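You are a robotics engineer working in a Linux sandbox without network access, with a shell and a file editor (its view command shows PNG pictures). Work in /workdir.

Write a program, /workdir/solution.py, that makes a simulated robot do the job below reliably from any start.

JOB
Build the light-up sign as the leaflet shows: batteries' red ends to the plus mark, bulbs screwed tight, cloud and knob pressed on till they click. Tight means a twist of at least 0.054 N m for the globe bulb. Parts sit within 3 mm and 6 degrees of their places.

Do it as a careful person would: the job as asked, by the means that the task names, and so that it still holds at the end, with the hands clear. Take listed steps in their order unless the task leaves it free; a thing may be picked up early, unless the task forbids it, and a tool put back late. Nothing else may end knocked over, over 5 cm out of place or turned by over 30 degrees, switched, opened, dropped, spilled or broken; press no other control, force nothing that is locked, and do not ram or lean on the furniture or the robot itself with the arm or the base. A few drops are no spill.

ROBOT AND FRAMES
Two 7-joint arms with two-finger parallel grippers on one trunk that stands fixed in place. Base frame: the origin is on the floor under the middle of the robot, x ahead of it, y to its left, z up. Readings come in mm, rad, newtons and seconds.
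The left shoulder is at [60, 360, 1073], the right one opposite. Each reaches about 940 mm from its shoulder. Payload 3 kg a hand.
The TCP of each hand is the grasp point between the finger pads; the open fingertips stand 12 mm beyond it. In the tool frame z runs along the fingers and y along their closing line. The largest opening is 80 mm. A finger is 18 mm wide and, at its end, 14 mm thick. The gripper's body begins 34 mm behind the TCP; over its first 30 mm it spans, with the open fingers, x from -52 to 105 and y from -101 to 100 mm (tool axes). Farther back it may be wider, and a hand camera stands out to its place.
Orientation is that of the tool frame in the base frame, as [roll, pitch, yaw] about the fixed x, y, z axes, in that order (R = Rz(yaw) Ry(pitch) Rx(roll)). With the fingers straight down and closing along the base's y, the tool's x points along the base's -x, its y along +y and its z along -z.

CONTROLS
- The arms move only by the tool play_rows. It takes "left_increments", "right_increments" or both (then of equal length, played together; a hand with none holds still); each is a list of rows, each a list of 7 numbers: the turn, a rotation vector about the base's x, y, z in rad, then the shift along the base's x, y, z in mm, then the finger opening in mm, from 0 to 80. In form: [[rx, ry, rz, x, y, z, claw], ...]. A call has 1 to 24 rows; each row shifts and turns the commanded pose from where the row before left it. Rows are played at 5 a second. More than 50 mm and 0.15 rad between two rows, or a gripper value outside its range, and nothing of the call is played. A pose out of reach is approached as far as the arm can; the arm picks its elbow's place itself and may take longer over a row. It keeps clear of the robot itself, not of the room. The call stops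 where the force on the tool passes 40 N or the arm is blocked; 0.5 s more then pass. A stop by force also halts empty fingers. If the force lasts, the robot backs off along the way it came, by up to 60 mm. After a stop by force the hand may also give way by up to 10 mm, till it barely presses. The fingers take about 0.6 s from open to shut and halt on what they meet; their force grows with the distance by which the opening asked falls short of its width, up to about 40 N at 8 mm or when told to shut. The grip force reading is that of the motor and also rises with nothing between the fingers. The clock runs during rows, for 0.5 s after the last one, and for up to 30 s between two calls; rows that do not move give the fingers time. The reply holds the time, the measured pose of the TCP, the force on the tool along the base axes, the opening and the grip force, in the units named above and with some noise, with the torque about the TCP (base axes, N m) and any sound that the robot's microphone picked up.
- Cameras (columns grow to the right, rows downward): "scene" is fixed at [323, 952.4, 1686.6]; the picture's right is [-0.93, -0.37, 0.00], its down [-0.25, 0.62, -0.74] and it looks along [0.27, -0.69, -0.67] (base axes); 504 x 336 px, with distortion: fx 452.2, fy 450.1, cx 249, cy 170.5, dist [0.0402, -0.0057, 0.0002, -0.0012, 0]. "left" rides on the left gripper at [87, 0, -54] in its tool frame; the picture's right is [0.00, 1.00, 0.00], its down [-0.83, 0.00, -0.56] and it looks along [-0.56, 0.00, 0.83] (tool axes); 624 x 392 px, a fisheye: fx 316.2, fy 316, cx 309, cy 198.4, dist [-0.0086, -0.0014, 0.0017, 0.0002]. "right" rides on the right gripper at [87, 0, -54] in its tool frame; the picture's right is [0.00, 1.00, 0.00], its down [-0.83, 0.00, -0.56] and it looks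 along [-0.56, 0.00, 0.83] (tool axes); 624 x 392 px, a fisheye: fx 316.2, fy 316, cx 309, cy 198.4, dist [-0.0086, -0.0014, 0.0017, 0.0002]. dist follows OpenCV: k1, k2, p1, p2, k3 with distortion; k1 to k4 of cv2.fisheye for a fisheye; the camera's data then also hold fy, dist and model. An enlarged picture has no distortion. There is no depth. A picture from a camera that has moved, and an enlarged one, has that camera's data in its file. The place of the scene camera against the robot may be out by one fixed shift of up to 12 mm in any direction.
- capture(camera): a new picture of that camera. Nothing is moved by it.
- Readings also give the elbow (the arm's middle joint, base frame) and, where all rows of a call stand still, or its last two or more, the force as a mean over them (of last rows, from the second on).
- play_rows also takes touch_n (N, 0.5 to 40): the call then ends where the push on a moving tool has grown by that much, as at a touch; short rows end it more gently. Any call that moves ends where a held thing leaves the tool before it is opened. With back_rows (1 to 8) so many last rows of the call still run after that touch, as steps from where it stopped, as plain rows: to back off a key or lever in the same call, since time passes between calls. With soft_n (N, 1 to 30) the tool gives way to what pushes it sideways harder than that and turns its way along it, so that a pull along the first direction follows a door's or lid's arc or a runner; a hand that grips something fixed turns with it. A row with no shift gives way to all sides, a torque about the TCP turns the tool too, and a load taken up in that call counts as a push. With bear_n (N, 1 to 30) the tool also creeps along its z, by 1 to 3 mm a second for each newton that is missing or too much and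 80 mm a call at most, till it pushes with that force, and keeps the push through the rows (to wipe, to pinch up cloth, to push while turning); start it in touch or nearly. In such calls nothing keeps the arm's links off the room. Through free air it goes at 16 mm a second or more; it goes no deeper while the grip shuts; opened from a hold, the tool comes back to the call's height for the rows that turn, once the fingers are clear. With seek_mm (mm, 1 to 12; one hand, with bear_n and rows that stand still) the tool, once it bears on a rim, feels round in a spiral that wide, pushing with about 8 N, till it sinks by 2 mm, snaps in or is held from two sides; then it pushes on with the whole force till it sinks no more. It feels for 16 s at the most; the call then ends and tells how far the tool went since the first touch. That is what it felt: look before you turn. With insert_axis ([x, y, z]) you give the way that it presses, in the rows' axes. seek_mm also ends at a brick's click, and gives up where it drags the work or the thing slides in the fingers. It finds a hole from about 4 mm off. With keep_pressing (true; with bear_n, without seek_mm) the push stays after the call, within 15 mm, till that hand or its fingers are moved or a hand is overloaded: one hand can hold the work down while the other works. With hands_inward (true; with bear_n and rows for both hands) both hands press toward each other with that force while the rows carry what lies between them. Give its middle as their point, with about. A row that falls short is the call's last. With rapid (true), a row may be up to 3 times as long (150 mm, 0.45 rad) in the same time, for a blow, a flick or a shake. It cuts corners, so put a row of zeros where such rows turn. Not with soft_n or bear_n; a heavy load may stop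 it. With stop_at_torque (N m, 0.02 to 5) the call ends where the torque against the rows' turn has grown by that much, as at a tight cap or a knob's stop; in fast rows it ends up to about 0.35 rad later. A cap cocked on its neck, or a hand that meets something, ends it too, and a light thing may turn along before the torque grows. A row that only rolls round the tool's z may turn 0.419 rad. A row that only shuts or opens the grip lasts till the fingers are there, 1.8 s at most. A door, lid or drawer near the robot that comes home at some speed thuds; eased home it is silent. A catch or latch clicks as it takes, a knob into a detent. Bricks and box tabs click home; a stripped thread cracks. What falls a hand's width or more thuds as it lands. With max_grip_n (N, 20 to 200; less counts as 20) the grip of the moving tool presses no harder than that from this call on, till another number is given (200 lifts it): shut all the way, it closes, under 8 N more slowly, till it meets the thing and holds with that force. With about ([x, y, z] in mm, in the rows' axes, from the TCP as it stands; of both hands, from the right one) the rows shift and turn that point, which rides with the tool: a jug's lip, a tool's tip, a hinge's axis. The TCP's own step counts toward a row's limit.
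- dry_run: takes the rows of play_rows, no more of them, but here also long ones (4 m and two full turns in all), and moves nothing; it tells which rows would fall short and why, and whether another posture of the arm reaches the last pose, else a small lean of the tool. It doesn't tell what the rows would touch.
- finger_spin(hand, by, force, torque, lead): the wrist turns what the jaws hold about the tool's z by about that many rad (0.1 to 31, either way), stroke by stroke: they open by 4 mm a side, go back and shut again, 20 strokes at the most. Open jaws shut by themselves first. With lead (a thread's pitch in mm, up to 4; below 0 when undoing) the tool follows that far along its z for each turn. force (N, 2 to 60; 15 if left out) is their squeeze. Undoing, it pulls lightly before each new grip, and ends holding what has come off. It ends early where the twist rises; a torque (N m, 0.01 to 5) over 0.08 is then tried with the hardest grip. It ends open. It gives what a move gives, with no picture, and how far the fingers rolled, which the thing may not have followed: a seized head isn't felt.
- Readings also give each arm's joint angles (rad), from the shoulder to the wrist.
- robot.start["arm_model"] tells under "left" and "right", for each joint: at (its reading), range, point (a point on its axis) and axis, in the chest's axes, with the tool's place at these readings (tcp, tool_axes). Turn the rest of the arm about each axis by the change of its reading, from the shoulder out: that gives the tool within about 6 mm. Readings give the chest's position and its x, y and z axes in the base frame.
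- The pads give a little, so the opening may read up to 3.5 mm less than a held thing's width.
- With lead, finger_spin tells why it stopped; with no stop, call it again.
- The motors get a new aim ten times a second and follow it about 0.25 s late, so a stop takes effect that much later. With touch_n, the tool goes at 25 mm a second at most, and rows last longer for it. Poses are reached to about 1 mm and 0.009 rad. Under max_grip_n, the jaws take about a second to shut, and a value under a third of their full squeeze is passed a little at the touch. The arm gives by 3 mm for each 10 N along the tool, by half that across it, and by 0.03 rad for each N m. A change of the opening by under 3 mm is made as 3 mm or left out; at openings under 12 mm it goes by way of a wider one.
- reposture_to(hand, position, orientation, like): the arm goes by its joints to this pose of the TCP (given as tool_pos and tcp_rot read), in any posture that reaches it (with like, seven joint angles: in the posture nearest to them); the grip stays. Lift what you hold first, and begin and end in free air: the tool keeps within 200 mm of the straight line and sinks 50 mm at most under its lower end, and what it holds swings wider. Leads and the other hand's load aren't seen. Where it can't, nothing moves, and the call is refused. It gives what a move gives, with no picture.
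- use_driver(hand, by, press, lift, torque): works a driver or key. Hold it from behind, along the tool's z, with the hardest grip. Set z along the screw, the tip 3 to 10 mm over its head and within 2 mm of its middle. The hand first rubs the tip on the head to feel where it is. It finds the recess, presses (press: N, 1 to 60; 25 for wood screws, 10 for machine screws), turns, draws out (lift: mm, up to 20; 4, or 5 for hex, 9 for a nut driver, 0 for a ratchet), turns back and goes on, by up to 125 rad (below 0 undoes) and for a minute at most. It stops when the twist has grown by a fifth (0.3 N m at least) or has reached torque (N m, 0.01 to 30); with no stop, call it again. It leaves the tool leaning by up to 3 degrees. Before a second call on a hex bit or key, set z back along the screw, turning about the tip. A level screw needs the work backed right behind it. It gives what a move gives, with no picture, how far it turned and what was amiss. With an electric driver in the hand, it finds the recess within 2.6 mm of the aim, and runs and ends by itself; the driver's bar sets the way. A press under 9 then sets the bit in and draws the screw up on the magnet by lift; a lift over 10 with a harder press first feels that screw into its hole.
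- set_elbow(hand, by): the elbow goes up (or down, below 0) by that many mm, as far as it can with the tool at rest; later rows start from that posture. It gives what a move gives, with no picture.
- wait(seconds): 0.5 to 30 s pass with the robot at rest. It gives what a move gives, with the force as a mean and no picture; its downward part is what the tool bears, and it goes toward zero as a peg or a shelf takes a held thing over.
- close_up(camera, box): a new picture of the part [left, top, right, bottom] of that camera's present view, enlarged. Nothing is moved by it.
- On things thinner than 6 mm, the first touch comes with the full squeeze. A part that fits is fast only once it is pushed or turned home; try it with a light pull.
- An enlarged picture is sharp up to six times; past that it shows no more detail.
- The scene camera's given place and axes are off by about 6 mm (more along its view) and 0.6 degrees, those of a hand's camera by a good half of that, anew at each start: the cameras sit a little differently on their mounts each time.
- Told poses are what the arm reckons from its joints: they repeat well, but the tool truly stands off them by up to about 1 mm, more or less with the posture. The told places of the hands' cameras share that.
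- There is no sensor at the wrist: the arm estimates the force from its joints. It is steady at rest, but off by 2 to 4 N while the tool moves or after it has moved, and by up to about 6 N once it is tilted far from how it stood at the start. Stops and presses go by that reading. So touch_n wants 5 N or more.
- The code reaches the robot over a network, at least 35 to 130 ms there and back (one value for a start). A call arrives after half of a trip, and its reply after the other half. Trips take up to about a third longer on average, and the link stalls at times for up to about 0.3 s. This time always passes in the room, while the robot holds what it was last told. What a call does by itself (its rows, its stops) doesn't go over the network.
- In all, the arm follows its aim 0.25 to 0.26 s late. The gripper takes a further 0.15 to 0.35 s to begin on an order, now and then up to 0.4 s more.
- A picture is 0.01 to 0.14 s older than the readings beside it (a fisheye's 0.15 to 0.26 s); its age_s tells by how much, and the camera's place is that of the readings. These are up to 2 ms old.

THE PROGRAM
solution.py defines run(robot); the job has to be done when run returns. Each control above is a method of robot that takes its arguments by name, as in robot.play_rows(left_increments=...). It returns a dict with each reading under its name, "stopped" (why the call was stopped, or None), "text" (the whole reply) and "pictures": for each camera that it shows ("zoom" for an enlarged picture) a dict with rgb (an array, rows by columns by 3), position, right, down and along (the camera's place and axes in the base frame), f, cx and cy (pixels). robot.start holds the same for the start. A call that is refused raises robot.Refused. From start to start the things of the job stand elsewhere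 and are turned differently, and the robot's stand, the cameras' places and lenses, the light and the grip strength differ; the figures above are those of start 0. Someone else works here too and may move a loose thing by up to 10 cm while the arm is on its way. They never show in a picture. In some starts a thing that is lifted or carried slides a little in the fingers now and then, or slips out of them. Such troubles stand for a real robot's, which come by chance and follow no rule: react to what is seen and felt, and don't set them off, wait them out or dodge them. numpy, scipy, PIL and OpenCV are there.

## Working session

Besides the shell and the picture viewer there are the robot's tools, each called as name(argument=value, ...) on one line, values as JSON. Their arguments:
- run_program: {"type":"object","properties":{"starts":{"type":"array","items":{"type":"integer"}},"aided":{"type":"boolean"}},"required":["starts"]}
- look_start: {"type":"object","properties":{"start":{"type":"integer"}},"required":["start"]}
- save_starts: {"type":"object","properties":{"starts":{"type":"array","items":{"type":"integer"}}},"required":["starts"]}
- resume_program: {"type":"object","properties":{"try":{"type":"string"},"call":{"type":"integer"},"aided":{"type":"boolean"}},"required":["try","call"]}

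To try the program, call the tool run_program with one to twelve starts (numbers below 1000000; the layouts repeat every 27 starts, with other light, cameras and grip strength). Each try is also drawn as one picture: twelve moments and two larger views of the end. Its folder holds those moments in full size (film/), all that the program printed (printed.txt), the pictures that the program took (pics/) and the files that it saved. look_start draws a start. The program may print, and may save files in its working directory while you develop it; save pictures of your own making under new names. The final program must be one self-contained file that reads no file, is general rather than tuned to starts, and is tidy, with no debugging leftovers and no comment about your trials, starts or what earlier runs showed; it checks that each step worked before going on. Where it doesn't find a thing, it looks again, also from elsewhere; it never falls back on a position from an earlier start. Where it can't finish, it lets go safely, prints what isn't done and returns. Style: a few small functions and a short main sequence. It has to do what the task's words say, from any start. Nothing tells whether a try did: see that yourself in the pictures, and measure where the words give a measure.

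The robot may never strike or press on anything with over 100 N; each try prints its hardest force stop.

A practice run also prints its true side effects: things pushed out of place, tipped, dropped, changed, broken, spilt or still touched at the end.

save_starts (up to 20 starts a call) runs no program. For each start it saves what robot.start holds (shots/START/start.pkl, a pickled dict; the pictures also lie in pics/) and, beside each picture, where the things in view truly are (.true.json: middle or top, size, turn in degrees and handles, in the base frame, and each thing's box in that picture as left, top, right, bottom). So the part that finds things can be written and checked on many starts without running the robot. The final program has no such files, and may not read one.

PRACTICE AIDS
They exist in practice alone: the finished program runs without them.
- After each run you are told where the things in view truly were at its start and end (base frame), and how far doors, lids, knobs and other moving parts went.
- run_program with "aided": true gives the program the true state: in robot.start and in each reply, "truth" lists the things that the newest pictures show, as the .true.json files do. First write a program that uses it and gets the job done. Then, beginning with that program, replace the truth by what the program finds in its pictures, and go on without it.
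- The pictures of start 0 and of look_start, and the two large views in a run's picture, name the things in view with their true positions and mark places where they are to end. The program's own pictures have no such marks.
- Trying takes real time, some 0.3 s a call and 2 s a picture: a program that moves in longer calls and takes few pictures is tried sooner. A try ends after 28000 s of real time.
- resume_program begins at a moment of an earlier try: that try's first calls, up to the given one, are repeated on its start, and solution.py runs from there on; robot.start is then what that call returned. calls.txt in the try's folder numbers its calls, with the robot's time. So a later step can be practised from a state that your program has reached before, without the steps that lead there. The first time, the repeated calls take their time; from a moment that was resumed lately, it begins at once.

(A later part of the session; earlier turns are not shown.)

```bash
cd /workdir && cat src/a_head.py src/b_shapes.py src/c_vision.py
```

```text
"""Builds the light-up sign: batteries, cloud, moon, star, bulbs, knob.

The left arm finds the parts with its own camera and fits them. The board and the bulb
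holder are slid within its reach where needed, and slid back at the end.
Lengths are in mm and angles in degrees. A pose is a 4 x 4 matrix in the base frame.
"""
import re
from collections import namedtuple
from dataclasses import dataclass, replace
from itertools import product

import cv2
import numpy as np
from scipy.ndimage import map_coordinates
from scipy.optimize import least_squares
from scipy.spatial.transform import Rotation


class Trouble(Exception):
    """A step did not work out."""


# ---------------------------------------------------------------- poses

def shift(x=0.0, y=0.0, z=0.0):
    pose = np.eye(4)
    pose[:3, 3] = x, y, z
    return pose


def turn(x=0.0, y=0.0, z=0.0):
    pose = np.eye(4)
    pose[:3, :3] = Rotation.from_rotvec([x, y, z], degrees=True).as_matrix()
    return pose


def flat(x, y, z, yaw=0.0):
    return shift(x, y, z) @ turn(z=yaw)


def above(pose, height):
    return shift(z=height) @ pose


def place_of(pose):
    return pose[:3, 3]


def apply(pose, points):
    return np.asarray(points, float) @ pose[:3, :3].T + pose[:3, 3]


def inverse(pose):
    return np.linalg.inv(pose)


def wrap(angle):
    return (angle + 180) % 360 - 180


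def yaw_of(pose):
    return np.degrees(np.arctan2(pose[1, 0] - pose[0, 1], pose[0, 0] + pose[1, 1]))


def tilt_of(pose):
    return np.degrees(np.arccos(np.clip(pose[2, 2], -1, 1)))


def rotvec_of(pose):
    return Rotation.from_matrix(pose[:3, :3]).as_rotvec(degrees=True)


def gap(a, b):
    return np.linalg.norm(place_of(a) - place_of(b))


def twist(a, b):
    return np.linalg.norm(rotvec_of(inverse(a) @ b))


def nudge(pose, by, axes=np.eye(3)):
    """The pose shifted by by[:3] and turned about its own origin by by[3:], both along axes."""
    moved = turn(*axes @ by[3:]) @ pose
    moved[:3, 3] = place_of(pose) + axes @ by[:3]
    return moved


# ---------------------------------------------------------------- shapes of the kit
# A shape maps the eye's place to outline points, their directions (the thing lies to the
# left as the eye sees it) and the tint in which the thing stands out there. Glass may look
# lighter or darker than what lies behind it.

TINTS = np.array([[1 / 3, 1 / 3, 1 / 3], [0.5, 0.5, -1], [1, -0.7, -0.3], [-0.8, 1, -0.2], [0, 0, 1]])
LIGHT, YELLOW, RED, GREEN, GLASS = range(5)


def arc(x, y, radius, start=0, end=360):
    angles = np.radians(np.linspace(start, end, 2 + int(abs(end - start) / 8)))
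    return np.c_[x + radius * np.cos(angles), y + radius * np.sin(angles)]


def oblong(x, y, length, width):
    return [x, y] + np.array([[-1, -1], [1, -1], [1, 1], [-1, 1]]) * [length / 2, width / 2]


def trace(corners, spacing):
    """Evenly spaced points round a closed line, with their directions."""
    loop = np.vstack([corners, corners[:1]])
    sides = np.diff(loop, axis=0)
    lengths = np.linalg.norm(sides, axis=1)
    ends = np.cumsum(lengths)
    marks = np.arange(spacing / 2, ends[-1], spacing)
    side = np.searchsorted(ends, marks)
    along = sides[side] / lengths[side, None]
    return loop[side + 1] - along * (ends[side] - marks)[:, None], along


def plate(corners, top, tint, bottom=None, spacing=2.0):
    """The edge of a level face; with bottom, the silhouette of the whole plate."""
    points, along = trace(np.asarray(corners, float), spacing)
    outward = np.c_[along[:, 1], -along[:, 0]]

    def shape(eye):
        facing = np.sum((eye[:2] - points) * outward, axis=1) > 0
        height = np.where(facing, top if bottom is None else bottom, top)
        return np.c_[points, height], np.c_[along, 0 * height], np.full(len(points), tint)
    return shape


def solid(cloud, tint, spacing=1.5):
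    """The silhouette of a convex body."""
    def shape(eye):
        ahead = cloud.mean(0) - eye
        across = np.cross(ahead, [0.3, 0.2, 0.1])
        rays = cloud - eye
        seen = np.c_[rays @ across, rays @ np.cross(across, ahead) / np.linalg.norm(ahead)]
        hull = cv2.convexHull(np.float32(1e3 * seen / (rays @ ahead)[:, None]), returnPoints=False)
        points, along = trace(cloud[hull[:, 0]], spacing)
        return points, along, np.full(len(points), tint)
    return shape


def lathe(*profile):
    """Points on a round body about z, from (radius, z) pairs."""
    return np.vstack([np.insert(arc(0, 0, radius), 2, z, axis=1) for radius, z in profile])


def join(*shapes):
    return lambda eye: tuple(np.concatenate(column) for column in zip(*(s(eye) for s in shapes)))


def pentagram(*radii):
    angles = np.radians(90 + np.arange(5 * len(radii)) * 72 / len(radii))
    return np.c_[np.cos(angles), np.sin(angles)] * np.tile(radii, 5)[:, None]


def part_of(shape, keep):
    """Those points of a shape for which keep(points, eye) holds."""
    def kept(eye):
        outline = shape(eye)
        return tuple(column[keep(outline[0], eye)] for column in outline)
    return kept


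def moved(shape, pose):
    def there(eye):
        points, along, tints = shape(apply(inverse(pose), eye))
        return apply(pose, points), along @ pose[:3, :3].T, tints
    return there


def block(x, y, length, width, bottom, top):
    return np.vstack([np.insert(oblong(x, y, length, width), 2, z, axis=1) for z in (bottom, top)])


def band(eye):
    """The line on a battery where its red end begins."""
    ring = arc(0, 0, CELL_RADIUS)[:-1]
    ring = ring[np.sum((eye[1:] - ring) * ring, axis=1) > 0.4 * CELL_RADIUS * np.linalg.norm(eye[1:])]
    along = np.c_[0 * ring[:, 0], -ring[:, 1], ring[:, 0]] / CELL_RADIUS
    return np.insert(ring, 0, CELL_BAND, axis=1), along, np.full(len(ring), RED)


def globe(eye):
    """The silhouette of a bulb's glass."""
    distance = np.linalg.norm(eye)
    across = np.cross(eye, [0.3, 0.2, 0.1])
    axes = np.array([across, np.cross(eye, across) / distance]) / np.linalg.norm(across)
    rim = arc(0, 0, GLOBE * np.sqrt(1 - (GLOBE / distance) ** 2))[:-1]
    points = eye * (GLOBE / distance) ** 2 + rim @ axes
    return points, np.c_[-rim[:, 1], rim[:, 0]] @ axes / GLOBE, np.full(len(points), GLASS)


def beside_globe(points, eye):
    return np.linalg.norm(np.cross(points, eye), axis=1) > (GLOBE + 0.5) * np.linalg.norm(points - eye, axis=1)


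@dataclass(eq=False)
class Part:
    name: str
    shape: object
    outline: np.ndarray     # seen from above
    period: float = 360     # the turn after which it looks the same
    height: float = 0       # of its origin over the table
    berth: float = 8        # the room to leave round it

    @property
    def half(self):
        return np.abs(self.outline).max(axis=0)


GLOBE, CELL_RADIUS, CELL_BAND = 12.5, 5.1, 7.7
CELL_BODY = lathe((CELL_RADIUS, -22.1), (CELL_RADIUS, 20.6))[:, [2, 0, 1]]
CLOUD_LINE = np.vstack([arc(26, -12.5, 14, -90, 78), arc(12.3, 8.3, 18, -23, 154),
                        arc(-17.5, 10.3, 15, 22, 218), arc(-26, -12.5, 14, 103, 270)])
MOON_LINE = np.vstack([arc(0, 0, 26, 56, 304), arc(17.5, 0, 21.3, 259, 101)])
STAR_LINE = pentagram(78, 40)
HOLES = range(-110, 111, 55)

BOARD = Part('board', plate(oblong(0, 0, 284, 164)[::-1], 17.4, LIGHT, spacing=4), oblong(0, 0, 300, 180), 180)
HOLDER = Part('bulb holder', join(solid(block(0, 0, 36, 260, 0, 19), YELLOW, 4),
                                  *(plate(arc(0, y, 5.3)[::-1], 19, LIGHT, spacing=2.5) for y in HOLES)),
              oblong(0, 0, 36, 260), 180)
REST = Part('battery rest', solid(block(0, 0, 39.6, 71.6, 0.3, 5), YELLOW, 3), oblong(0, 0, 40, 72), 180)
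CELL = Part('battery', join(part_of(solid(CELL_BODY, GREEN), lambda points, eye: points[:, 0] < CELL_BAND),
                            part_of(solid(CELL_BODY, RED), lambda points, eye: points[:, 0] > CELL_BAND), band),
            oblong(0, 0, 44, 11), height=10.4, berth=36)
CLOUD = Part('cloud', plate(CLOUD_LINE, 14, LIGHT), CLOUD_LINE, berth=26)
MOON = Part('moon', plate(MOON_LINE, 10.5, YELLOW, 0, 1.5), MOON_LINE, berth=24)
STAR = Part('star', join(plate(STAR_LINE, 8, RED, 0, 3),
                         *(plate(arc(x, y, 7.8)[::-1], 8, RED, 0, 3) for x, y in pentagram(50))), STAR_LINE, 72)
KNOB = Part('knob', solid(lathe((11.9, 0), (11.9, 15.5), (11, 17)), YELLOW), arc(0, 0, 12), 1, berth=22)
BULB = Part('bulb', join(globe, part_of(solid(lathe((7, -9.5), (7, -15)), GLASS, 1), beside_globe),
                         part_of(solid(lathe((4.7, -15), (4.7, -23.6), (2.9, -26)), GLASS, 1),
                                 lambda points, eye: beside_globe(points, eye) & (points[:, 2] < -20))),
            arc(0, 0, GLOBE), 1, 34)

# The board's origin lies on the table under its middle, with x towards the plus mark.
FACE = 14
SOCKETS = pentagram(50) + [-60, -6]
RINGS = [join(plate(arc(x, y, 7), 30, LIGHT, spacing=1.5), plate(arc(x, y, 5)[::-1], 30, LIGHT, spacing=1.5))
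         for x, y in SOCKETS]
BOX = join(part_of(solid(block(88, -50, 52, 48.5, FACE, 35), LIGHT, 2),
                   lambda points, eye: abs(points[:, 0] - 88) > 12),
           *(plate(oblong(130, -50, *size), 14.6, RED, spacing=2) for size in ((15, 3.8), (3.8, 15))))
PEGS = join(*(solid(lathe((2.5, FACE), (2.5, 21.5), (1.5, 22.5)) + [52.4, y, 0], YELLOW, 1) for y in (42.6, 61.4)))
NUT = plate([113, 52] + 8.08 * np.array([[np.cos(a), np.sin(a)] for a in np.radians(np.arange(30, 360, 60))]),
            17, LIGHT, spacing=1)


def grasps(point, yaws, leans=(0,), depth=0):
    """Poses of the hand on a part. Upright, its TCP is depth mm over the point; leaning, its tips get no lower."""
    return [flat(*point, yaw) @ turn(y=lean) @ shift(z=depth + 9 * np.tan(np.radians(lean)))
            for lean in leans for yaw in yaws]


@dataclass(eq=False)
class Step:
    part: Part
    seat: np.ndarray        # the part's place on the board
    marks: tuple            # the shapes on the board that it covers there
    grasps: list
    width: float            # between the fingers
    rest: float             # how far over its seat it lies before it is pressed or screwed home
    entry: float            # how far it slides in before that
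    top: float = None       # the height on the part at which it is pressed till it clicks


ROUND = range(0, 360, 15)
STEPS = [
    *(Step(CELL, shift(88, y, 22.8), (), grasps((0, 0, 0), (0, 180), depth=9.5), 10.5, 5.5, 12, 5.2)
      for y in (-37.75, -62.25)),
    Step(CLOUD, shift(88, -50, 30.3), (BOX,), grasps((-3.5, -0.9, 17), (0, 180)), 51, 0.9, 3.8, 14),
    Step(MOON, shift(66.1, 52, FACE), (PEGS,), grasps((-13.9, 0, 5), (-90, 90), (0, 12, 20, 25), 8), 24, 0, 8.5),
    Step(STAR, shift(-60, -6, FACE), (), grasps((0, 0, 15), range(18, 360, 36), (0, 12, 22, 32), 7.5), 26, 0, 16),
    *(Step(BULB, shift(*SOCKETS[k], 45.2), (RINGS[k],), grasps((0, 0, 0), ROUND, (0, 10, 20), 1.5), 25, 4.3, 6.3)
      for k in (0, 1, 4, 2, 3)),
    Step(KNOB, shift(113, 52, 17.3), (NUT,), grasps((0, 0, 18), ROUND), 24, 1.2, 10, 17),
]


# ---------------------------------------------------------------- seeing

class View:
    """A picture with its camera; mount corrects the camera's told pose."""

    def __init__(self, picture, mount):
        self.picture = picture
        self.told = shift(*picture['position'])
        self.told[:3, :3] = Rotation.from_matrix(np.c_[picture['right'], picture['down'], picture['along']]).as_matrix()
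        self.remount(mount)
        levels = cv2.GaussianBlur(np.float32(picture['rgb']), (0, 0), 0.8)
        self.tints = np.moveaxis(np.log(levels + 25) @ np.float32(TINTS.T), 2, 0).copy()
        self.tints[LIGHT] = levels.mean(axis=2) / 128

    def remount(self, mount):
        self.camera = nudge(self.told, mount, self.told[:3, :3])
        self.eye = place_of(self.camera)

    def project(self, points):
        return project(self.picture, self.camera, points)

    def shows(self, pixels):
        return np.all((pixels > 4) & (pixels < np.array(self.tints.shape[:0:-1]) - 5), axis=-1)


def project(lens, camera, points):
    local = (points - place_of(camera)) @ camera[:3, :3]
    if lens.get('model') == 'fisheye':
        radius = np.hypot(local[..., 0], local[..., 1]) + 1e-9
        angle = np.arctan2(radius, local[..., 2])
        scale = angle * np.polyval([*lens['dist'][::-1], 1], angle ** 2) / radius
    else:
        scale = 1 / np.maximum(local[..., 2], 1)
    return local[..., :2] * scale[..., None] * [lens['f'], lens.get('fy', lens['f'])] + [lens['cx'], lens['cy']]


def outline_in(view, shape, pose):
    return shape(apply(inverse(pose), view.eye))


def search(view, shape, centre, reach, cell, yaws, skip=()):
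    """The best match (score, pose) of a level shape within reach of centre, but not at the points in skip."""
    points, _, tints = shape(view.eye - centre)
    inner, margin = int(reach / cell), int((np.linalg.norm(points, axis=1).max() + 25) / cell)
    grid = cell * np.arange(-inner - margin, inner + margin + 1)
    pixels = view.project(centre + np.stack([*np.meshgrid(grid, grid), np.zeros((len(grid),) * 2)], axis=-1))
    pixels, inside = np.float32(pixels), view.shows(pixels)
    slopes = {}
    for tint in np.unique(tints):
        level = cv2.remap(view.tints[tint], pixels, None, cv2.INTER_LINEAR, borderMode=cv2.BORDER_REPLICATE)
        slope = np.array(np.gradient(cv2.GaussianBlur(level, (0, 0), 1.0))[::-1])
        slopes[tint] = slope * inside / (np.hypot(*slope) + np.float32(0.035))

    def onto_grid(points):
        rays = points - view.eye
        return (view.eye + rays * (centre[2] - view.eye[2]) / rays[..., 2:] - centre)[..., :2]

    offsets = np.stack(np.meshgrid(grid[margin:-margin], grid[margin:-margin]), axis=-1)
    allowed = np.ones(offsets.shape[:2])
    for point in skip:
        allowed[np.linalg.norm(offsets - onto_grid(point), axis=-1) < 18] = 0
    best = -1, None
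    for yaw in yaws:
        pose = flat(*centre, yaw)
        points, along, tints = outline_in(view, shape, pose)
        ends = onto_grid(apply(pose, [points, points + 0.1 * along]))
        along = (ends[1] - ends[0]) / (np.linalg.norm(ends[1] - ends[0], axis=1, keepdims=True) + 1e-9)
        columns, rows = np.clip(np.rint(ends[0] / cell).astype(int) + margin, 0, 2 * margin).T
        score = 0
        for tint, slope in slopes.items():
            for image, inward in zip(slope, (-along[:, 1], along[:, 0])):
                kernel = np.zeros((2 * margin + 1,) * 2, np.float32)
                np.add.at(kernel, (rows, columns), inward * (tints == tint) / len(tints))
                score = score + allowed * cv2.matchTemplate(image, kernel, cv2.TM_CCORR)
        if score.max() > best[0]:
            best = score.max(), shift(*offsets.reshape(-1, 2)[score.argmax()]) @ pose
    return best


Edges = namedtuple('Edges', 'points pixels inward scale expected')


def find_edges(view, shape, pose, reach):
    """The picture's edges within reach of the outline that the shape has at this pose."""
    points, along, tints = outline_in(view, shape, pose)
    world = apply(pose, points)
    pixels = view.project(world)
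    ahead = view.project(apply(pose, points + 0.1 * along)) - pixels
    inward = np.c_[ahead[:, 1], -ahead[:, 0]] / (np.linalg.norm(ahead, axis=1, keepdims=True) + 1e-9)
    scale = np.linalg.norm(view.project(world + view.camera[:3, 0]) - pixels, axis=1)
    width = max(reach * np.median(scale), 1.5) + 1.5
    steps = np.arange(-width, width + 0.1, 0.5)
    probes = pixels[:, None] + inward[:, None] * steps[:, None]
    layers = np.broadcast_to(tints[:, None], probes.shape[:2])
    slope = np.gradient(map_coordinates(view.tints, [layers, probes[..., 1], probes[..., 0]], order=1), 0.5, axis=1)
    slope[tints == GLASS] = np.abs(slope[tints == GLASS])
    peak = (slope * (1 - 0.5 * (steps / width) ** 2)).argmax(axis=1)
    height = slope[np.arange(len(peak)), peak]
    weight = np.maximum(slope - 0.5 * height[:, None], 0) * (np.abs(steps - steps[peak, None]) < 2.6)
    offset = weight @ steps / (weight.sum(axis=1) + 1e-9)
    seen = view.shows(pixels) & view.shows(probes[:, 0]) & view.shows(probes[:, -1])
    found = seen & (height > 0.015) & (peak > 0) & (peak < len(steps) - 1)
    return Edges(points[found], (pixels + inward * offset[:, None])[found], inward[found], scale[found], seen.sum())


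def misses(view, edges, pose):
    """How far, in mm, the found edges lie from the outline at this pose."""
    return np.sum((view.project(apply(pose, edges.points)) - edges.pixels) * edges.inward, axis=1) / edges.scale


def fit(view, shape, pose, slack, reach=3.0, axes=np.eye(3)):
    """Refines a pose on the picture's edges; slack is how far each of its six numbers may be off.

    Gives the pose and the share of the outline that agrees with it.
    """
    slack, start, change = np.array(slack, float), pose, np.zeros(6)
    for width in (reach, reach, reach / 2, reach / 4, 0.5, 0.4):
        edges = find_edges(view, shape, pose, width)
        if len(edges.points) < 12:
            return pose, 0.0
        spread = max(width / 4, 0.5 / np.median(edges.scale))

        def errors(x):
            off = misses(view, edges, nudge(start, x * slack, axes)) / spread
            return np.r_[np.sign(off) * np.sqrt(np.log1p(off ** 2) / 4), x]
        change = least_squares(errors, change, max_nfev=12).x
        pose = nudge(start, change * slack, axes)
    edges = find_edges(view, shape, pose, 0.8)
    return pose, np.sum(np.abs(misses(view, edges, pose)) < 0.3 + 2 / edges.scale) / max(edges.expected, 1)
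```

```bash
cd /workdir && cat src/d_arm.py src/e_bench.py
```

```text
# ---------------------------------------------------------------- moving
# A hand's pose is that of its TCP, with z up the wrist and x pointing away from its camera.

SHOULDERS = {'left': np.array([60, 360, 1073]), 'right': np.array([60, -360, 1073])}
STRETCH = 708       # how far the wrist may be from the shoulder
ROLL = 155          # how far the wrist rolls from the middle of its range with ease
DOWN = turn(y=180)
STILL = [0] * 6


class Arm:
    """One arm with its gripper and its camera."""

    def __init__(self, robot, side):
        self.robot, self.side, self.shoulder = robot, side, SHOULDERS[side]
        self.clicked = False
        self.note(robot.start)
        self.claw = 80
        self.mount = np.zeros(6)
        self.lens = robot.start['pictures'][side]
        self.camera = inverse(self.pose) @ View(self.lens, self.mount).told

    def note(self, reply):
        self.reply = reply
        self.pose = shift(*reply[self.side + '_tool_pos'])
        self.pose[:3, :3] = Rotation.from_euler('xyz', reply[self.side + '_tcp_rot']).as_matrix() @ DOWN[:3, :3]
        self.opening = reply[self.side + '_opening']
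        self.clicked |= bool(re.search('heard.*(snap|click)', reply['text']))

    def call(self, control, **arguments):
        try:
            reply = getattr(self.robot, control)(**arguments)
        except self.robot.Refused as refusal:
            raise Trouble(refusal)
        if self.side + '_tool_pos' in reply:
            self.note(reply)
        return reply

    def play(self, rows, **options):
        """Plays rows of turns and shifts, until one of them is stopped."""
        for first in range(0, len(rows), 24):
            batch = [[*map(float, row), float(self.claw)] for row in rows[first:first + 24]]
            self.call('play_rows', **{self.side + '_increments': batch}, **options)
            if 'left the tool' in str(self.reply['stopped']):
                raise Trouble('the part slipped out of the fingers')
            if self.reply['stopped']:
                return

    def bearing(self, hand):
        way = place_of(hand) - self.shoulder
        return np.degrees(np.arctan2(way[1], way[0]))

    def roll(self, hand):
        return wrap(yaw_of(hand) - self.bearing(hand) + 45)

    def shortfall(self, hand):
        """How far a pose of the hand lies beyond easy reach."""
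        way = apply(hand, [0, 0, 207]) - self.shoulder
        along = way @ hand[:3, 2]
        return max(np.hypot(np.sqrt(way @ way - along ** 2) - 88, along) - STRETCH, 0)

    def strain(self, hand):
        roll = abs(self.roll(hand))
        return 5 * self.shortfall(hand) + 0.3 * max(roll - ROLL, 0) + 0.01 * roll + 0.1 * tilt_of(hand)

    def move(self, goal, step=40, **options):
        """Goes straight to a pose, rolling the wrist the way that its range allows."""
        spin = self.roll(goal) + self.bearing(goal) - self.roll(self.pose) - self.bearing(self.pose)
        if twist(self.pose, goal) < 15:
            spin = wrap(spin)
        tilt = rotvec_of(turn(z=-spin) @ goal @ inverse(self.pose))
        way = place_of(goal) - place_of(self.pose)
        count = int(max(np.linalg.norm(way) / step, (abs(spin) + np.linalg.norm(tilt)) / min(step / 2, 8))) + 1
        turns = [turn(z=spin * k / count) @ turn(*tilt * k / count) for k in range(count + 1)]
        self.play([[*np.radians(rotvec_of(b @ a.T)), *way / count] for a, b in zip(turns, turns[1:])], **options)

    def feel(self, goal, step=5, force=7):
        """Moves until it touches something twice over; tells how far it stayed off the goal."""
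        for attempt in range(4):
            start = self.pose
            self.move(goal, step, touch_n=force)
            if gap(self.pose, goal) < 1.5 or (attempt and gap(self.pose, start) < 1.5):
                break
        return gap(self.pose, goal)

    def centre(self, goal):
        """Takes out what is left sideways between the hand and the goal."""
        for _ in range(5):
            way = place_of(goal)[:2] - place_of(self.pose)[:2]
            if np.linalg.norm(way) < 0.35:
                return
            self.play([[0, 0, 0, *np.clip(0.7 * way, -3, 3), 0]])

    def grip(self, opening, force=200):
        self.claw = min(opening, 80)
        self.play([STILL] * 2, max_grip_n=force)

    def look(self, point=None, size=None):
        """The whole picture, or the part that shows size mm round a point, enlarged."""
        if point is None:
            return View(self.call('capture', camera=self.side)['pictures'][self.side], self.mount)
        camera = self.pose @ self.camera
        half = max(0.5 * size * self.lens['f'] / np.linalg.norm(point - place_of(camera)), 35)
        corner = np.array(self.lens['rgb'].shape[1::-1]) - 1
        middle = np.clip(project(self.lens, camera, point), 20, corner - 20)
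        box = np.r_[np.maximum(middle - half, 0), np.minimum(middle + half, corner)]
        return View(self.call('close_up', camera=self.side, box=[int(b) for b in box])['pictures']['zoom'], self.mount)


# ---------------------------------------------------------------- finding things

LOOKOUTS = [flat(570, 130, 1050), flat(570, -60, 980), flat(620, 330, 980), flat(690, 130, 980, -90)]
PARKS = {'left': flat(450, 480, 1060), 'right': flat(450, -480, 1060)}
TILES = list(product((620, 820), (-120, 80, 280, 480)))
HOVER = 105         # the height over the table at which a hand travels
LEVEL, ASKEW = [3, 3, 0, 0, 0, 4], [4, 4, 6, 12, 12, 8]
SLANTS = [turn(x, y) for x, y in ((0, 0), (18, 0), (-18, 0), (0, 18), (0, -18))]
SURE = 0.38         # the rating from which a match in a wide view counts
CLEAR = 0.68        # the rating that a level part reaches in a close view
STAYS = 1.25        # by so much a match counts more at the place where the thing last was


class Bench:
    """The arms, the table and what is known of the things on it."""

    def __init__(self, robot):
        self.arm, self.helper = Arm(robot, 'left'), Arm(robot, 'right')
        self.table = 740.0      # a first guess; calibrate measures it
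        self.poses = {}         # where each loose thing was last seen
        self.lay = {}           # where the parts that can be retrieved after a fall lay before it
        self.misled = []        # parts, each with a place where a close view did not show it
        self.slid = {BOARD: np.eye(4), HOLDER: np.eye(4)}
        self.placed, self.done = [], []

    def over(self, hand, extra=0):
        return above(hand, self.table + HOVER + extra - hand[2, 3])

    def marks(self, *covered):
        """What shows of the board, with the bulbs that are fast in it."""
        bare = [step for step in STEPS if step not in (*self.placed, *covered)]
        return join(BOARD.shape, *(mark for step in bare for mark in step.marks),
                    *(moved(globe, step.seat) for step in self.done if step.part is BULB))

    def loose(self):
        """The things that should lie on the table, the bulbs aside."""
        left = {step.part for step in STEPS if step not in self.placed}
        return [BOARD, HOLDER, REST] + [part for part in (STAR, CLOUD, MOON, KNOB, CELL) if part in left]

    def holes(self):
        """The places of bulbs in the holder, near ones first: those still to be emptied, and the others."""
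        holes = sorted((shift(0, y, BULB.height) for y in HOLES), key=lambda hole: (self.poses[HOLDER] @ hole)[0, 3])
        used = sum(step.part is BULB for step in self.placed)
        return holes[used:], holes[:used]


def travel(bench, arm, goal, claw=None):
    """Takes a hand up into the free air, and there to the goal, setting its opening on the way."""
    if arm.pose[2, 3] < bench.table + HOVER - 10:
        arm.move(bench.over(arm.pose), 15)
    if claw is not None:
        arm.claw = claw
    for _ in range(2):
        arm.move(goal)
        arm.play([STILL])
        if gap(arm.pose, goal) < 4 and twist(arm.pose, goal) < 3:
            return
    raise Trouble('the hand does not get there')


def alike(pose, other, part):
    """Of the poses at which the part looks the same, the one nearest to the other."""
    return pose @ turn(z=part.period * round(wrap(yaw_of(other) - yaw_of(pose)) / part.period))


def match(view, part, centre, reach, cell, skip=(), slack=LEVEL):
    """The part's best pose near centre, after a rating of it from 0 to 1."""
    yaws = np.arange(0, part.period, np.degrees(2 * cell / max(part.half)))
    score, pose = search(view, part.shape, centre, reach, cell, yaws, skip)
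    pose, share = fit(view, part.shape, pose, slack, 1.5 * cell)
    return share * score, pose


def decoys(bench, part):
    """The places of other things that might be taken for the part."""
    places = [place for sought, place in bench.misled if sought is part]
    if part in (CELL, KNOB):
        places += [place_of(bench.poses[BOARD] @ step.seat) for step in bench.placed]
    if part is KNOB and MOON in bench.poses:
        places.append(place_of(bench.poses[MOON]))
    return places


def spot(bench, view, part):
    """Where a wide view shows the part, or None."""
    cell, skip = np.clip(max(part.half) / 12, 2, 4), decoys(bench, part)
    last, matches = bench.poses.get(part), []
    if last is not None:
        rating, pose = match(view, part, place_of(last), 25, cell, skip)
        matches.append((STAYS * rating, pose))
    if last is None or rating < 1.2 * SURE:
        matches += [match(view, part, np.r_[tile, bench.table + part.height], 105, cell, skip) for tile in TILES]
        if part in bench.lay:
            on_board = apply(bench.poses[BOARD], [[-90, 0, FACE + 8], [90, 0, FACE + 8]])
            matches += [match(view, part, centre, 105, cell, skip, ASKEW) for centre in on_board]
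    rating, pose = max(matches, key=lambda found: found[0])
    if rating > SURE:
        pose = flat(*place_of(pose), yaw_of(pose))
        return pose if last is None else alike(pose, last, part)


def survey(bench, *wanted):
    """Notes where the loose things lie now; looks from elsewhere too until the wanted ones are seen."""
    missing = bench.loose()
    for lookout in LOOKOUTS:
        travel(bench, bench.arm, lookout, 80)
        view = bench.arm.look()
        for part in list(missing):
            pose = spot(bench, view, part)
            if pose is not None:
                if part is BOARD and BOARD not in bench.poses:
                    pose = max(pose, pose @ turn(z=180), key=lambda p: fit(view, bench.marks(), p, LEVEL)[1])
                bench.poses[part] = pose
                missing.remove(part)
        if not set(wanted) & set(missing):
            return
    raise Trouble('no %s in sight' % ' and no '.join(part.name for part in wanted if part in missing))


def lies_askew(bench, part, pose):
    return part in bench.lay and (pose[2, 3] > bench.table + part.height + 3 or tilt_of(pose) > 6)


def sight(bench, part, guess):
    """The exact pose of a part that lies under the hand, about as guessed or fallen on something, or None."""
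    view, ground = bench.arm.look(place_of(guess), 2 * max(part.half) + 50), bench.table + part.height
    ray, cell = place_of(guess) - view.eye, np.clip(max(part.half) / 40, 1.2, 3)

    def match_at(z):
        return match(view, part, view.eye + ray * (z - view.eye[2]) / ray[2], 24, cell)
    rating, pose = match_at(ground if lies_askew(bench, part, guess) else guess[2, 3])
    if rating < CLEAR and part in bench.lay:
        starts = product([match_at(ground + height)[1] for height in range(0, 41, 10)], SLANTS)
        fallen, share = max((fit(view, part.shape, level @ slant, ASKEW, 5) for level, slant in starts),
                            key=lambda found: found[1])
        if share > 0.6 and lies_askew(bench, part, fallen):
            return fallen
    if rating > SURE / 2:
        return alike(pose, guess, part)


def sight_board(bench, view, *covered):
    """Notes the exact pose of the board from a close view of a piece of it."""
    board, marks = bench.poses[BOARD], bench.marks(*covered)
    for reach in (3, 25):
        pose = search(view, marks, place_of(board), reach, 1.5, yaw_of(board) + np.linspace(-reach, reach, 7) / 6)[1]
        pose, share = fit(view, marks, pose, LEVEL)
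        if share > 0.35:
            bench.poses[BOARD] = pose
            return pose
    raise Trouble('the board is not where it was')


def calibrate(bench):
    """Finds how the camera sits on the hand, and the table's height, from five views of the sockets."""
    arm, board, marks = bench.arm, bench.poses[BOARD], join(BOARD.shape, *RINGS)
    middle = apply(board, [*SOCKETS.mean(axis=0), 30])
    sightings = []
    for yaw, lean in ((0, 0), (0, -20), (-90, 0), (-180, 20), (-180, 0)):
        travel(bench, arm, flat(*middle + [-35, 0, 110], yaw) @ turn(y=lean))
        view = arm.look(middle, 150)
        pose = max((search(view, marks, place_of(above(board, height)), 25, 1.5, [yaw_of(board)])
                    for height in range(-12, 13, 6)), key=lambda found: found[0])[1]
        pose, share = fit(view, marks, pose, [3, 3, 8, 0, 0, 2])
        if share < 0.7:
            raise Trouble('the sockets are not in sight')
        sightings.append((view, find_edges(view, marks, pose, 0.5)))

    def board_at(x):
        return nudge(board, np.r_[x[6:9], 0, 0, x[9]])

    def errors(x):
        for view, _ in sightings:
            view.remount(x[:6])
        return np.concatenate([misses(view, edges, board_at(x)) for view, edges in sightings])

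    best = least_squares(errors, np.zeros(10), loss='soft_l1', f_scale=0.2)
    if np.percentile(np.abs(best.fun), 90) > 0.7:
        raise Trouble('the views of the sockets do not agree')
    arm.mount, bench.poses = best.x[:6], {BOARD: board_at(best.x)}
    bench.table = bench.poses[BOARD][2, 3]


# ---------------------------------------------------------------- bringing things within reach

HANDLES = {BOARD: (grasps((20, -86, FACE + 13.2), (0, 180)), 8), HOLDER: (grasps((0, 0, 19), (-90, 90)), 36)}


def edge_points(bench, leave_out):
    """Points round the things on the table, and the room to leave by each."""
    parts = [part for part in bench.loose() if part in bench.poses and part not in leave_out]
    lines = [apply(bench.poses[part], np.insert(trace(part.outline, 5)[0], 2, 0, axis=1)) for part in parts]
    return np.vstack(lines), np.repeat([part.berth for part in parts], [len(line) for line in lines])


def clearance(points, pose, half):
    """How far the points lie, seen from above, outside an oblong with these half sides."""
    beyond = np.abs(apply(inverse(flat(*place_of(pose), yaw_of(pose))), points)[:, :2]) - half
    return np.linalg.norm(np.maximum(beyond, 0), axis=1) + np.minimum(beyond.max(axis=1), 0)


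def best_stand(bench, part, cost, changes):
    """Of the changes (x, y, turn) by which the part slides without meeting anything, the cheapest one's pose."""
    start, half = bench.poses[part], part.half
    points, berths = edge_points(bench, [part])
    room = np.minimum(berths, clearance(points, start, half) - 1)
    if part is BOARD:
        room[room < -1] = -np.inf       # what lies on it rides along

    def stand(change, share=1.0):
        return nudge(start, share * np.array([change[0], change[1], 0, 0, 0, change[2]]))

    for change in sorted(changes, key=lambda c: cost(stand(c)) + 0.02 * np.hypot(c[0], c[1]) + 0.1 * abs(c[2])):
        if all(np.all(clearance(points, stand(change, share), half) > room) for share in np.linspace(1, 0.1, 10)):
            return stand(change)
    return start


def slide(bench, part, cost, changes):
    """Slides the board by its rim, or the bulb holder, over the table to where the cost is least."""
    arm, (handles, width) = bench.helper if part is HOLDER else bench.arm, HANDLES[part]
    start = bench.poses[part]
    handle = min(handles, key=lambda handle: arm.strain(start @ handle))
    goal = best_stand(bench, part, lambda pose: cost(pose) + 5 * arm.shortfall(pose @ handle), changes)
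    if gap(start, goal) + twist(start, goal) < 4:
        return
    if part is HOLDER:
        travel(bench, bench.arm, PARKS['left'])
    try:
        travel(bench, arm, bench.over(start @ handle), 1.2 * width + 10)
        seen = sight_board(bench, arm.look(place_of(start @ handle), 200)) if part is BOARD else start
        if gap(seen, start) > 12 or arm.feel(seen @ handle) > 2:
            raise Trouble('the %s is not where it was' % part.name)
        arm.grip(0, force=28)
        if abs(arm.opening - width + 1) > 3.5:
            raise Trouble('the %s is not in the fingers' % part.name)
        arm.feel(goal @ inverse(start) @ arm.pose, force=14)
        bench.poses[part] = goal
    finally:
        arm.grip(1.2 * width + 10)
        travel(bench, arm, PARKS['right'] if part is HOLDER else bench.over(arm.pose))
    survey(bench, part)
    bench.slid[part] = bench.poses[part] @ inverse(start) @ bench.slid[part]


def bring_seats(bench, steps):
    """Slides the board so that an upright hand gets to these seats, or as near as may be."""
    def cost(board):
        return max(bench.arm.shortfall(above(board @ step.seat, 8)) for step in steps)
    if cost(bench.poses[BOARD]) > 0:
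        slide(bench, BOARD, cost, product(range(-90, 11, 6), range(-20, 221, 10), (-10, -5, 0, 5)))


def bring_bulbs(bench):
    """Slides the holder so that an upright hand gets to its bulbs, or as near as may be."""
    holes = bench.holes()[0]

    def cost(holder):
        overhang = max(bench.poses[REST][0, 3] + 25 - holder[0, 3], 0)
        return max(bench.arm.shortfall(holder @ hole) for hole in holes) + 10 * overhang
    if min(bench.arm.shortfall(bench.poses[HOLDER] @ hole) for hole in holes) > 0:
        slide(bench, HOLDER, cost, product(range(-200, 41, 10), range(0, 121, 10), range(-10, 61, 10)))


def slide_back(bench, part):
    """Undoes the slides of the board or the holder."""
    if np.allclose(bench.slid[part], np.eye(4)):
        return
    survey(bench, part)
    home, now = inverse(bench.slid[part]) @ bench.poses[part], bench.poses[part]
    way, angle = place_of(home) - place_of(now), wrap(yaw_of(home) - yaw_of(now))
    changes = product(*(np.r_[0, length + np.arange(-32, 33, 4)] for length in way[:2]), (angle, 0))
    slide(bench, part, lambda pose: gap(pose, home) + twist(pose, home), changes)
    if gap(bench.poses[part], home) + twist(bench.poses[part], home) > 30:
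        raise Trouble('the %s is not back in its place' % part.name)
```

```bash
cd /workdir && cat src/f_steps.py; cat src/z_debug.py src/y_drop.py
```

```text
# ---------------------------------------------------------------- fitting the parts

FINGER = 16         # a finger's thickness
SLACK = 6           # the room between each open finger and the part
ACROSS_MOON = grasps((0, 0, 5), [side + yaw for side in (0, 180) for yaw in range(-30, 31, 10)], depth=9.5)


def finger_room(step, hand, obstacles):
    """The room beside the open fingers of a hand that is round the part."""
    return clearance(obstacles, hand, [9, step.width / 2 + SLACK + FINGER]).min()


def choose_grasp(bench, step, pose, obstacles):
    """The grasp that suits both where the part lies and its seat, and the seat as turned for that grasp."""
    arm, board = bench.arm, bench.poses[BOARD]
    spins = range(0, 360, 30) if step.part.period == 1 else [0]
    if 1 < step.part.period < 360:
        spins = [yaw_of(inverse(board @ step.seat) @ alike(board @ step.seat, pose, step.part))]
    seats = [step.seat @ turn(z=spin) for spin in spins]

    def cost(grasp, seat):
        crowding = max(5 - finger_room(step, pose @ grasp, obstacles), 0)
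        return arm.strain(pose @ grasp) + arm.strain(board @ seat @ grasp) + 2 * crowding
    return min(product(step.grasps, seats), key=lambda pair: cost(*pair))


def make_room(bench, step, pose, grasp, obstacles):
    """Drags a part with the shut fingertips to where the fingers fit round it."""
    arm, part = bench.arm, step.part
    bench.poses[part] = pose
    goal = best_stand(bench, part, lambda stand: max(8 - finger_room(step, stand @ grasp, obstacles), 0),
                      product(range(-30, 31, 5), range(-30, 31, 5), [0]))
    top = flat(*place_of(pose @ grasp)[:2], bench.table + 18, yaw_of(pose @ grasp))
    travel(bench, arm, bench.over(top), 0)
    arm.feel(top)
    arm.play([STILL] * 3, bear_n=8)
    arm.move(goal @ inverse(pose) @ arm.pose, 3, bear_n=8)
    bench.poses[part] = goal


def retrieve(bench, step, pose):
    """Lifts a part that has fallen on something back to where it lay."""
    arm, part = bench.arm, step.part
    lay = alike(bench.lay[part], pose, part)
    fittings = join(bench.marks(), *(moved(placed.part.shape, placed.seat) for placed in bench.placed))
    obstacles = apply(bench.poses[BOARD], fittings(np.array([0, 0, 900]))[0])
    ways = [step, replace(step, grasps=ACROSS_MOON, width=52)] if part is MOON else [step]

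    def hand_at(grasp):
        pads = apply(grasp, [0, 0, -8])
        return flat(*apply(pose, pads), yaw_of(pose)) @ shift(*-pads) @ grasp

    def cost(way, grasp):
        crowding, slope = max(5 - finger_room(way, hand_at(grasp), obstacles), 0), abs((pose @ grasp)[2, 1])
        return arm.strain(hand_at(grasp)) + arm.strain(lay @ grasp) + 2 * crowding + 10 * slope
    way, grasp = min(((way, grasp) for way in ways for grasp in way.grasps), key=lambda pair: cost(*pair))
    travel(bench, arm, bench.over(hand_at(grasp)), way.width + 2 * SLACK)
    arm.feel(hand_at(grasp))
    if shut_on(arm, way):
        put_back(bench, way, lay @ grasp)
        bench.poses[part] = lay
    arm.grip(way.width + 2 * SLACK)


def shut_on(arm, step):
    """Shuts the fingers; tells whether they stop at the part's width."""
    arm.grip(0)
    return abs(arm.opening - step.width + 1) < 3.5


def look_at_hold(arm, part, hold):
    return arm.look(place_of(arm.pose @ hold), 2.6 * max(part.half) + 30)


def on_bare_table(bench, pose):
    return all(clearance([place_of(pose)], bench.poses[base], base.half) > 0 for base in (REST, BOARD))


def find(bench, step):
    """Gets the part and its seat within reach; gives the poses at which to look for the part."""
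    part = step.part
    survey(bench, BOARD, HOLDER if part is BULB else part)
    later = STEPS[STEPS.index(step):]
    bring_seats(bench, later if part is BULB else [s for s in later if s.part is part])
    guesses = [bench.poses[part]] if part in bench.poses else []
    if part is CELL and on_bare_table(bench, guesses[0]):
        guesses[0][2, 3] = bench.table + CELL_RADIUS
    if part is BULB:
        bring_bulbs(bench)
        guesses += [bench.poses[HOLDER] @ hole for holes in bench.holes() for hole in holes]
    return guesses


def reach_for(bench, step):
    """Sets the open fingers down round the part; gives the part's pose and its seat."""
    arm, part = bench.arm, step.part
    for guess in find(bench, step):
        obstacles = edge_points(bench, [part, {CELL: REST, BULB: HOLDER}.get(part)])[0]
        grasp, seat = choose_grasp(bench, step, guess, obstacles)
        travel(bench, arm, bench.over(guess @ grasp), step.width + 2 * SLACK)
        pose = sight(bench, part, guess)
        if pose is not None:
            break
        bench.misled.append((part, place_of(guess)))
    else:
        raise Trouble('the %s is not where it was' % part.name)
    if lies_askew(bench, part, pose):
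        retrieve(bench, step, pose)
        raise Trouble('the %s lay askew' % part.name)
    if pose[2, 3] < bench.table + 1 and finger_room(step, pose @ grasp, obstacles) < 1:
        make_room(bench, step, pose, grasp, obstacles)
        raise Trouble('the %s lay too close to something' % part.name)
    if arm.feel(pose @ grasp) > 2.5:
        raise Trouble('the fingers do not get down by the %s' % part.name)
    if part in bench.lay:
        bench.lay[part] = pose
    return pose, seat


def take(arm, step, pose):
    """Grips the part; gives its pose in the hand."""
    part, held = step.part, shut_on(arm, step)
    view = look_at_hold(arm, part, inverse(arm.pose) @ pose)
    seen, share = fit(view, part.shape, pose, [2, 2, 0, 0, 0, 3 * (part.period > 1)])
    if not held or share < 0.4:
        raise Trouble('the %s is not well in the fingers' % part.name)
    return inverse(arm.pose) @ seen


def put_back(bench, step, hand):
    """Lets go; what is still in the fingers goes back to where the hand took it."""
    arm = bench.arm
    arm.grip(0)
    if arm.opening > step.width / 2 and gap(arm.pose, hand) > 3:
        travel(bench, arm, bench.over(hand))
        arm.feel(hand)
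    arm.grip(step.width + 2 * SLACK)


def check_hold(arm, step, hold):
    """The part's pose in the hand as it is now."""
    if arm.opening < step.width / 2:
        raise Trouble('the %s slipped out of the fingers' % step.part.name)
    view, pose = look_at_hold(arm, step.part, hold), arm.pose @ hold
    slack = [3, 1, 3, 2, 6, 3 * (step.part.period > 1)]
    seen, share = fit(view, step.part.shape, pose, slack, 4, arm.pose[:3, :3])
    if share < 0.4:
        raise Trouble('the %s has turned in the fingers' % step.part.name)
    # One picture tells the distance only roughly: within that doubt, a part has slid straight down.
    seen, ray = inverse(arm.pose) @ seen, place_of(hold) - place_of(arm.camera)
    return shift(*ray / ray[0] * np.clip(hold[0, 3] - seen[0, 3], -2, 2)) @ seen


def insert(bench, step, hold, seat):
    """Lowers the held part into its seat and lets go of it."""
    arm = bench.arm
    for _ in range(3):
        hand = bench.poses[BOARD] @ seat @ inverse(hold)
        # A leaning hand stands off, so that the part does not hide its seat from the camera.
        travel(bench, arm, bench.over(hand @ shift(x=tilt_of(hand) * max(step.part.half) / 35), 20))
        hold = check_hold(arm, step, hold)
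        board = sight_board(bench, arm.look(place_of(bench.poses[BOARD] @ seat), 150))
        goal = above(board @ seat, step.rest) @ inverse(hold)
        arm.feel(above(goal, step.entry + 3))
        arm.centre(goal)
        if arm.feel(goal, 1) > step.entry / 2:
            arm.play([STILL] * 3, bear_n=8, seek_mm=3, insert_axis=[0, 0, -1])
        if arm.pose[2, 3] - goal[2, 3] < step.entry / 2:
            arm.grip(step.width + 5)
            return
    raise Trouble('the %s does not go into its place' % step.part.name)


def offset_at_seat(bench, step, height):
    """How far the part lies, as seen from above, from being height mm over its seat."""
    arm, part = bench.arm, step.part
    travel(bench, arm, bench.over(arm.pose, 10))
    view = arm.look(place_of(bench.poses[BOARD] @ step.seat), max(130, 2.4 * max(part.half)))
    goal = above(sight_board(bench, view, step) @ step.seat, height)
    pose, share = fit(view, part.shape, goal, [3, 3, 0, 0, 0, 4 * (part.period > 1)], 4)
    return gap(pose, goal) + twist(pose, goal) / 4 if share > 0.45 else np.inf


def upright(bench, step, height):
    """An upright pose of the hand over the part's seat, along the board."""
    seat = above(bench.poses[BOARD] @ step.seat, height)
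    return min(seat, seat @ turn(z=180), key=bench.arm.strain)


def press(bench, step):
    """Presses the part with the shut fingertips, harder and harder, till it clicks."""
    arm, top = bench.arm, upright(bench, step, step.top + 12.5)
    travel(bench, arm, bench.over(top), 0)
    arm.feel(above(top, step.rest + 3))
    if arm.pose[2, 3] > top[2, 3] + step.rest + 5:
        raise Trouble('the %s stands too high' % step.part.name)
    for force in (12, 18, 24, 30, 30):
        if not arm.clicked:
            arm.play([STILL] * 8, bear_n=force, soft_n=3)
    if not arm.clicked:
        arm.feel(above(arm.pose, -8), 1, 12)
    if not arm.clicked:
        raise Trouble('the %s does not click' % step.part.name)


def screw(bench, step):
    """Turns a bulb that stands in its socket until it is tight."""
    arm, seat = bench.arm, place_of(bench.poses[BOARD] @ step.seat)
    grasp = flat(*seat + [0, 0, step.rest + 3], arm.bearing(shift(*seat)) + 20)
    travel(bench, arm, bench.over(grasp), step.width + 10)
    if arm.feel(grasp) > 2.5:
        raise Trouble('the fingers do not get down by the bulb')
    arm.centre(grasp)
    for torque in (0.07, 0.13):
        arm.call('finger_spin', hand=arm.side, by=25, force=15, torque=torque, lead=2)
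        arm.claw = arm.opening
    if 'rose to the torque' not in arm.reply['text'] or offset_at_seat(bench, step, 0) > 1.3:
        raise Trouble('the bulb is not tight')


def place(bench, step):
    """Takes the part from the table to its seat."""
    arm, part = bench.arm, step.part
    pose, seat = reach_for(bench, step)
    hand, arm.clicked = arm.pose, False
    try:
        insert(bench, step, take(arm, step, pose), seat)
    except Trouble:
        put_back(bench, step, hand)
        raise
    bench.poses[part] = above(bench.poses[BOARD] @ seat, step.rest)
    if offset_at_seat(bench, step, step.rest) > 2.2:
        raise Trouble('the %s does not sit in its place' % part.name)
    del bench.poses[part]
    bench.placed.append(step)


def fit_part(bench, step):
    if step not in bench.placed:
        place(bench, step)
    if step.top:
        press(bench, step)
    if step.part is BULB:
        screw(bench, step)
    bench.done.append(step)


def prepare(bench):
    travel(bench, bench.helper, PARKS['right'])
    survey(bench, BOARD)
    calibrate(bench)
    survey(bench, *bench.loose())
    bench.lay = {part: bench.poses[part] for part in (CELL, CLOUD, MOON, STAR)}


def persist(bench, action, *arguments):
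    """Tries an action a few times; tells whether it worked."""
    for _ in range(7):
        try:
            action(bench, *arguments)
            return True
        except Trouble as trouble:
            print('trouble:', trouble)
    return False


def run(robot):
    bench = Bench(robot)
    if persist(bench, prepare):
        for step in STEPS:
            if not persist(bench, fit_part, step):
                break
    undone = [step.part.name for step in STEPS if step not in bench.done]
    undone += [part.name + ' back in its place' for part in (HOLDER, BOARD) if not persist(bench, slide_back, part)]
    persist(bench, travel, bench.arm, PARKS['left'], 80)
    print('not done: ' + ', '.join(undone) if undone else 'the sign is built')


# ---- dev logging
import pickle, sys, time, traceback
_print=print; LOG=[]
def print(*a):
    t=' '.join(map(str,a))
    if not LOG: LOG.append(open('log.txt','w'))
    LOG[0].write(t+'\n'); LOG[0].flush()
    if t.startswith(('trouble','not done','the sign')): _print('%.0f'%NOW[0],t)
np.set_printoptions(precision=2, suppress=True, linewidth=200)
def pp(p): return '(%.1f %.1f %.1f | %.1f %.1f %.1f)'%(*place_of(p), *rotvec_of(turn(z=-yaw_of(p))@p)[:2], yaw_of(p))
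def extra(rep):
    t=' / '.join(l[:300] for l in rep['text'].split('\n') if not l.startswith(('left_', 'right_', 'chest', 'time', 'left joints', 'right joints','stops so far')))
    return t.replace("the force on the tool changed by as much as was asked; the commanded pose now lies on the row's line, as far along as the tool got",'TOUCH')
def caller():
    names=[f.name for f in traceback.extract_stack()[:-2] if not f.name.startswith('<') and f.name not in ('persist','run','w','play','call','note')]
    return '>'.join(names[-3:])
NOW=[0]; COUNT=[0]; LAST=[None,None]
_note=Arm.note
def note(self,reply):
    _note(self,reply); NOW[0]=reply['time']; e=extra(reply)
    if e and reply['time']>0 and 'look' not in caller(): print('   %.1f %s %s F%s op %.1f: %s'%(reply['time'],caller(),pp(self.pose),np.array(reply[self.side+'_force']),self.opening,e))
Arm.note=note
def flush():
    if LAST[0] is not None: cv2.imwrite(LAST[1][0]+'.jpg',LAST[1][1],[1,88])
_look=Arm.look
def look(self,*a):
    flush(); v=_look(self,*a); COUNT[0]+=1
    v.name='%03d_%s'%(COUNT[0],caller().split('>')[-1] if 'look_at' not in caller() else 'hold'); v.hand=self.pose
    LAST[:]=v,(v.name,v.picture['rgb'][:,:,::-1].copy())
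    pic=dict(v.picture); pic['rgb']=cv2.imencode('.png',pic['rgb'])[1]
    pickle.dump(dict(pic=pic,mount=self.mount,hand=self.pose),open(v.name+'.pkl','wb'))
    return v
Arm.look=look
_fit=fit
def fit(view,shape,pose,*a):
    p,q=_fit(view,shape,pose,*a); c=caller()
    if ('spot' not in c or q>0.6) and a[0] is not ASKEW and 'match_at' not in c:
        if view is LAST[0]:
            for u in view.project(apply(p,outline_in(view,shape,p)[0])):
                if abs(u).max()<2000: cv2.circle(LAST[1][1],(int(u[0]*16),int(u[1]*16)),10 if 'spot' not in c else 4,(255,0,255),-1,cv2.LINE_AA,4)
    if 'spot' not in c and 'survey' not in c and a[0] is not ASKEW and 'match_at' not in c:
        A=flat(*place_of(pose),yaw_of(view.hand))
        print('  ',view.name,c,'%.2f'%q,pp(p),'d',pp(inverse(A)@p@inverse(pose)@A))
    return p,q
def wrapf(name,show):
    f=globals()[name]
    def w(*a,**k):
        t=time.process_time(); r=f(*a,**k); print('%.1f %s'%(NOW[0],name),show(r,*a),'[%.1fs]'%(time.process_time()-t)); return r
    globals()[name]=w
wrapf('survey',lambda r,b,*a:' '.join('%s(%.0f %.0f %.0f)'%(k.name.split()[-1],*place_of(p)[:2],yaw_of(p)) for k,p in b.poses.items() if k in b.loose()))
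wrapf('calibrate',lambda r,b:(b.arm.mount,b.table))
wrapf('best_stand',lambda r,b,p,c,*a:'%s %s -> %s cost %.1f'%(p.name,pp(b.poses[p]),pp(r),c(r)))
wrapf('choose_grasp',lambda r,b,s,p,o:'%s room %.0f %s roll %.0f short %.0f'%(s.part.name,finger_room(s,p@r[0],o),pp(p@r[0]),b.arm.roll(p@r[0]),b.arm.shortfall(p@r[0]))+' seat %s short %.0f'%(pp(b.poses[BOARD]@r[1]@r[0]),b.arm.shortfall(b.poses[BOARD]@r[1]@r[0])))
wrapf('take',lambda r,a,s,p:'%s hold %s op %.1f'%(s.part.name,pp(r),a.opening))
wrapf('check_hold',lambda r,a,s,h:('kept ' if gap(r,h)<1.5 and twist(r,h)<3 else 'SLID ')+pp(shift(*place_of(r)-place_of(h))@turn(*rotvec_of(r@inverse(h)))))
wrapf('insert',lambda r,b,s,h,seat:'%s at %s'%(s.part.name,pp(inverse(b.poses[BOARD]@seat)@b.arm.pose@h)))
wrapf('make_room',lambda r,b,s,*a:pp(b.poses[s.part]))
wrapf('sight',lambda r,b,p,g:'%s %s'%(p.name,r is not None and pp(r)))
wrapf('retrieve',lambda r,b,s,p:pp(b.arm.pose))
wrapf('shut_on',lambda r,a,s:'%s %.1f of %.1f at %s'%(r,a.opening,s.width,pp(a.pose)))
wrapf('offset_at_seat',lambda r,*a:'%.2f'%r)
wrapf('press',lambda r,b,s:'z %.1f F %s'%(b.arm.pose[2,3]-b.table-s.seat[2,3]-s.top,b.arm.reply['left_force']))
_match=match
def match(view,part,centre,reach,*a):
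    r=_match(view,part,centre,reach,*a)
    if 'spot' not in caller(): print('   rating %s %.2f'%(part.name,r[0]))
    else: RATE[part]=max(RATE.get(part,0),r[0])
    return r
RATE={}
_survey=survey
def survey(b,*a):
    RATE.clear(); _survey(b,*a); print('   ratings',' '.join('%s %.2f'%(k.name.split()[-1],v) for k,v in RATE.items()))
_run=run
def run(robot):
    try: _run(robot)
    finally: flush()
_sight=sight
def sight(b,part,g):
    p=_sight(b,part,g); view=LAST[0]
    if p is not None:
        for u in view.project(apply(p,outline_in(view,part.shape,p)[0])):
            if abs(u).max()<2000: cv2.circle(LAST[1][1],(int(u[0]*16),int(u[1]*16)),14,(255,0,255),-1,cv2.LINE_AA,4)
    return p


# ---- drop test (dev): lets parts fall over the board on their way to the seat
import random
DROPS={}; _insert=insert; _fp=fit_part; _prep=prepare
def prepare(bench):
    _prep(bench); random.seed(int(1000*bench.poses[BOARD][0,3]))
def insert(bench,step,hold,seat):
    arm=bench.arm; n=DROPS.get(step,0)
    if n<{CLOUD:0,MOON:1,STAR:3}.get(step.part,0):
        DROPS[step]=n+1
        a=bench.over(arm.pose); b=bench.over(bench.poses[BOARD]@seat@inverse(hold),20)
        for _ in range(100):
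            f=random.uniform(.3,1); g=nudge(a,f*np.r_[place_of(b)-place_of(a),0,0,wrap(yaw_of(b)-yaw_of(a))])
            if clearance([place_of(g)],bench.poses[BOARD],BOARD.half)[0]<10: break
        travel(bench,arm,g); arm.grip(80)
        raise Trouble('INJECTED drop of %s at %.2f'%(step.part.name,f))
    _insert(bench,step,hold,seat)
def persist(bench,action,*arguments):
    left=5
    while left:
        try: action(bench,*arguments); return True
        except Trouble as t:
            print('trouble:',t); left=5 if 'INJ' in str(t) else left-1
    return False
def fit_part(bench,step):
    if step.part is CELL: bench.done.append(step); return
    if step.part in (BULB,KNOB): bench.done.append(step); return
    _fp(bench,step)
```

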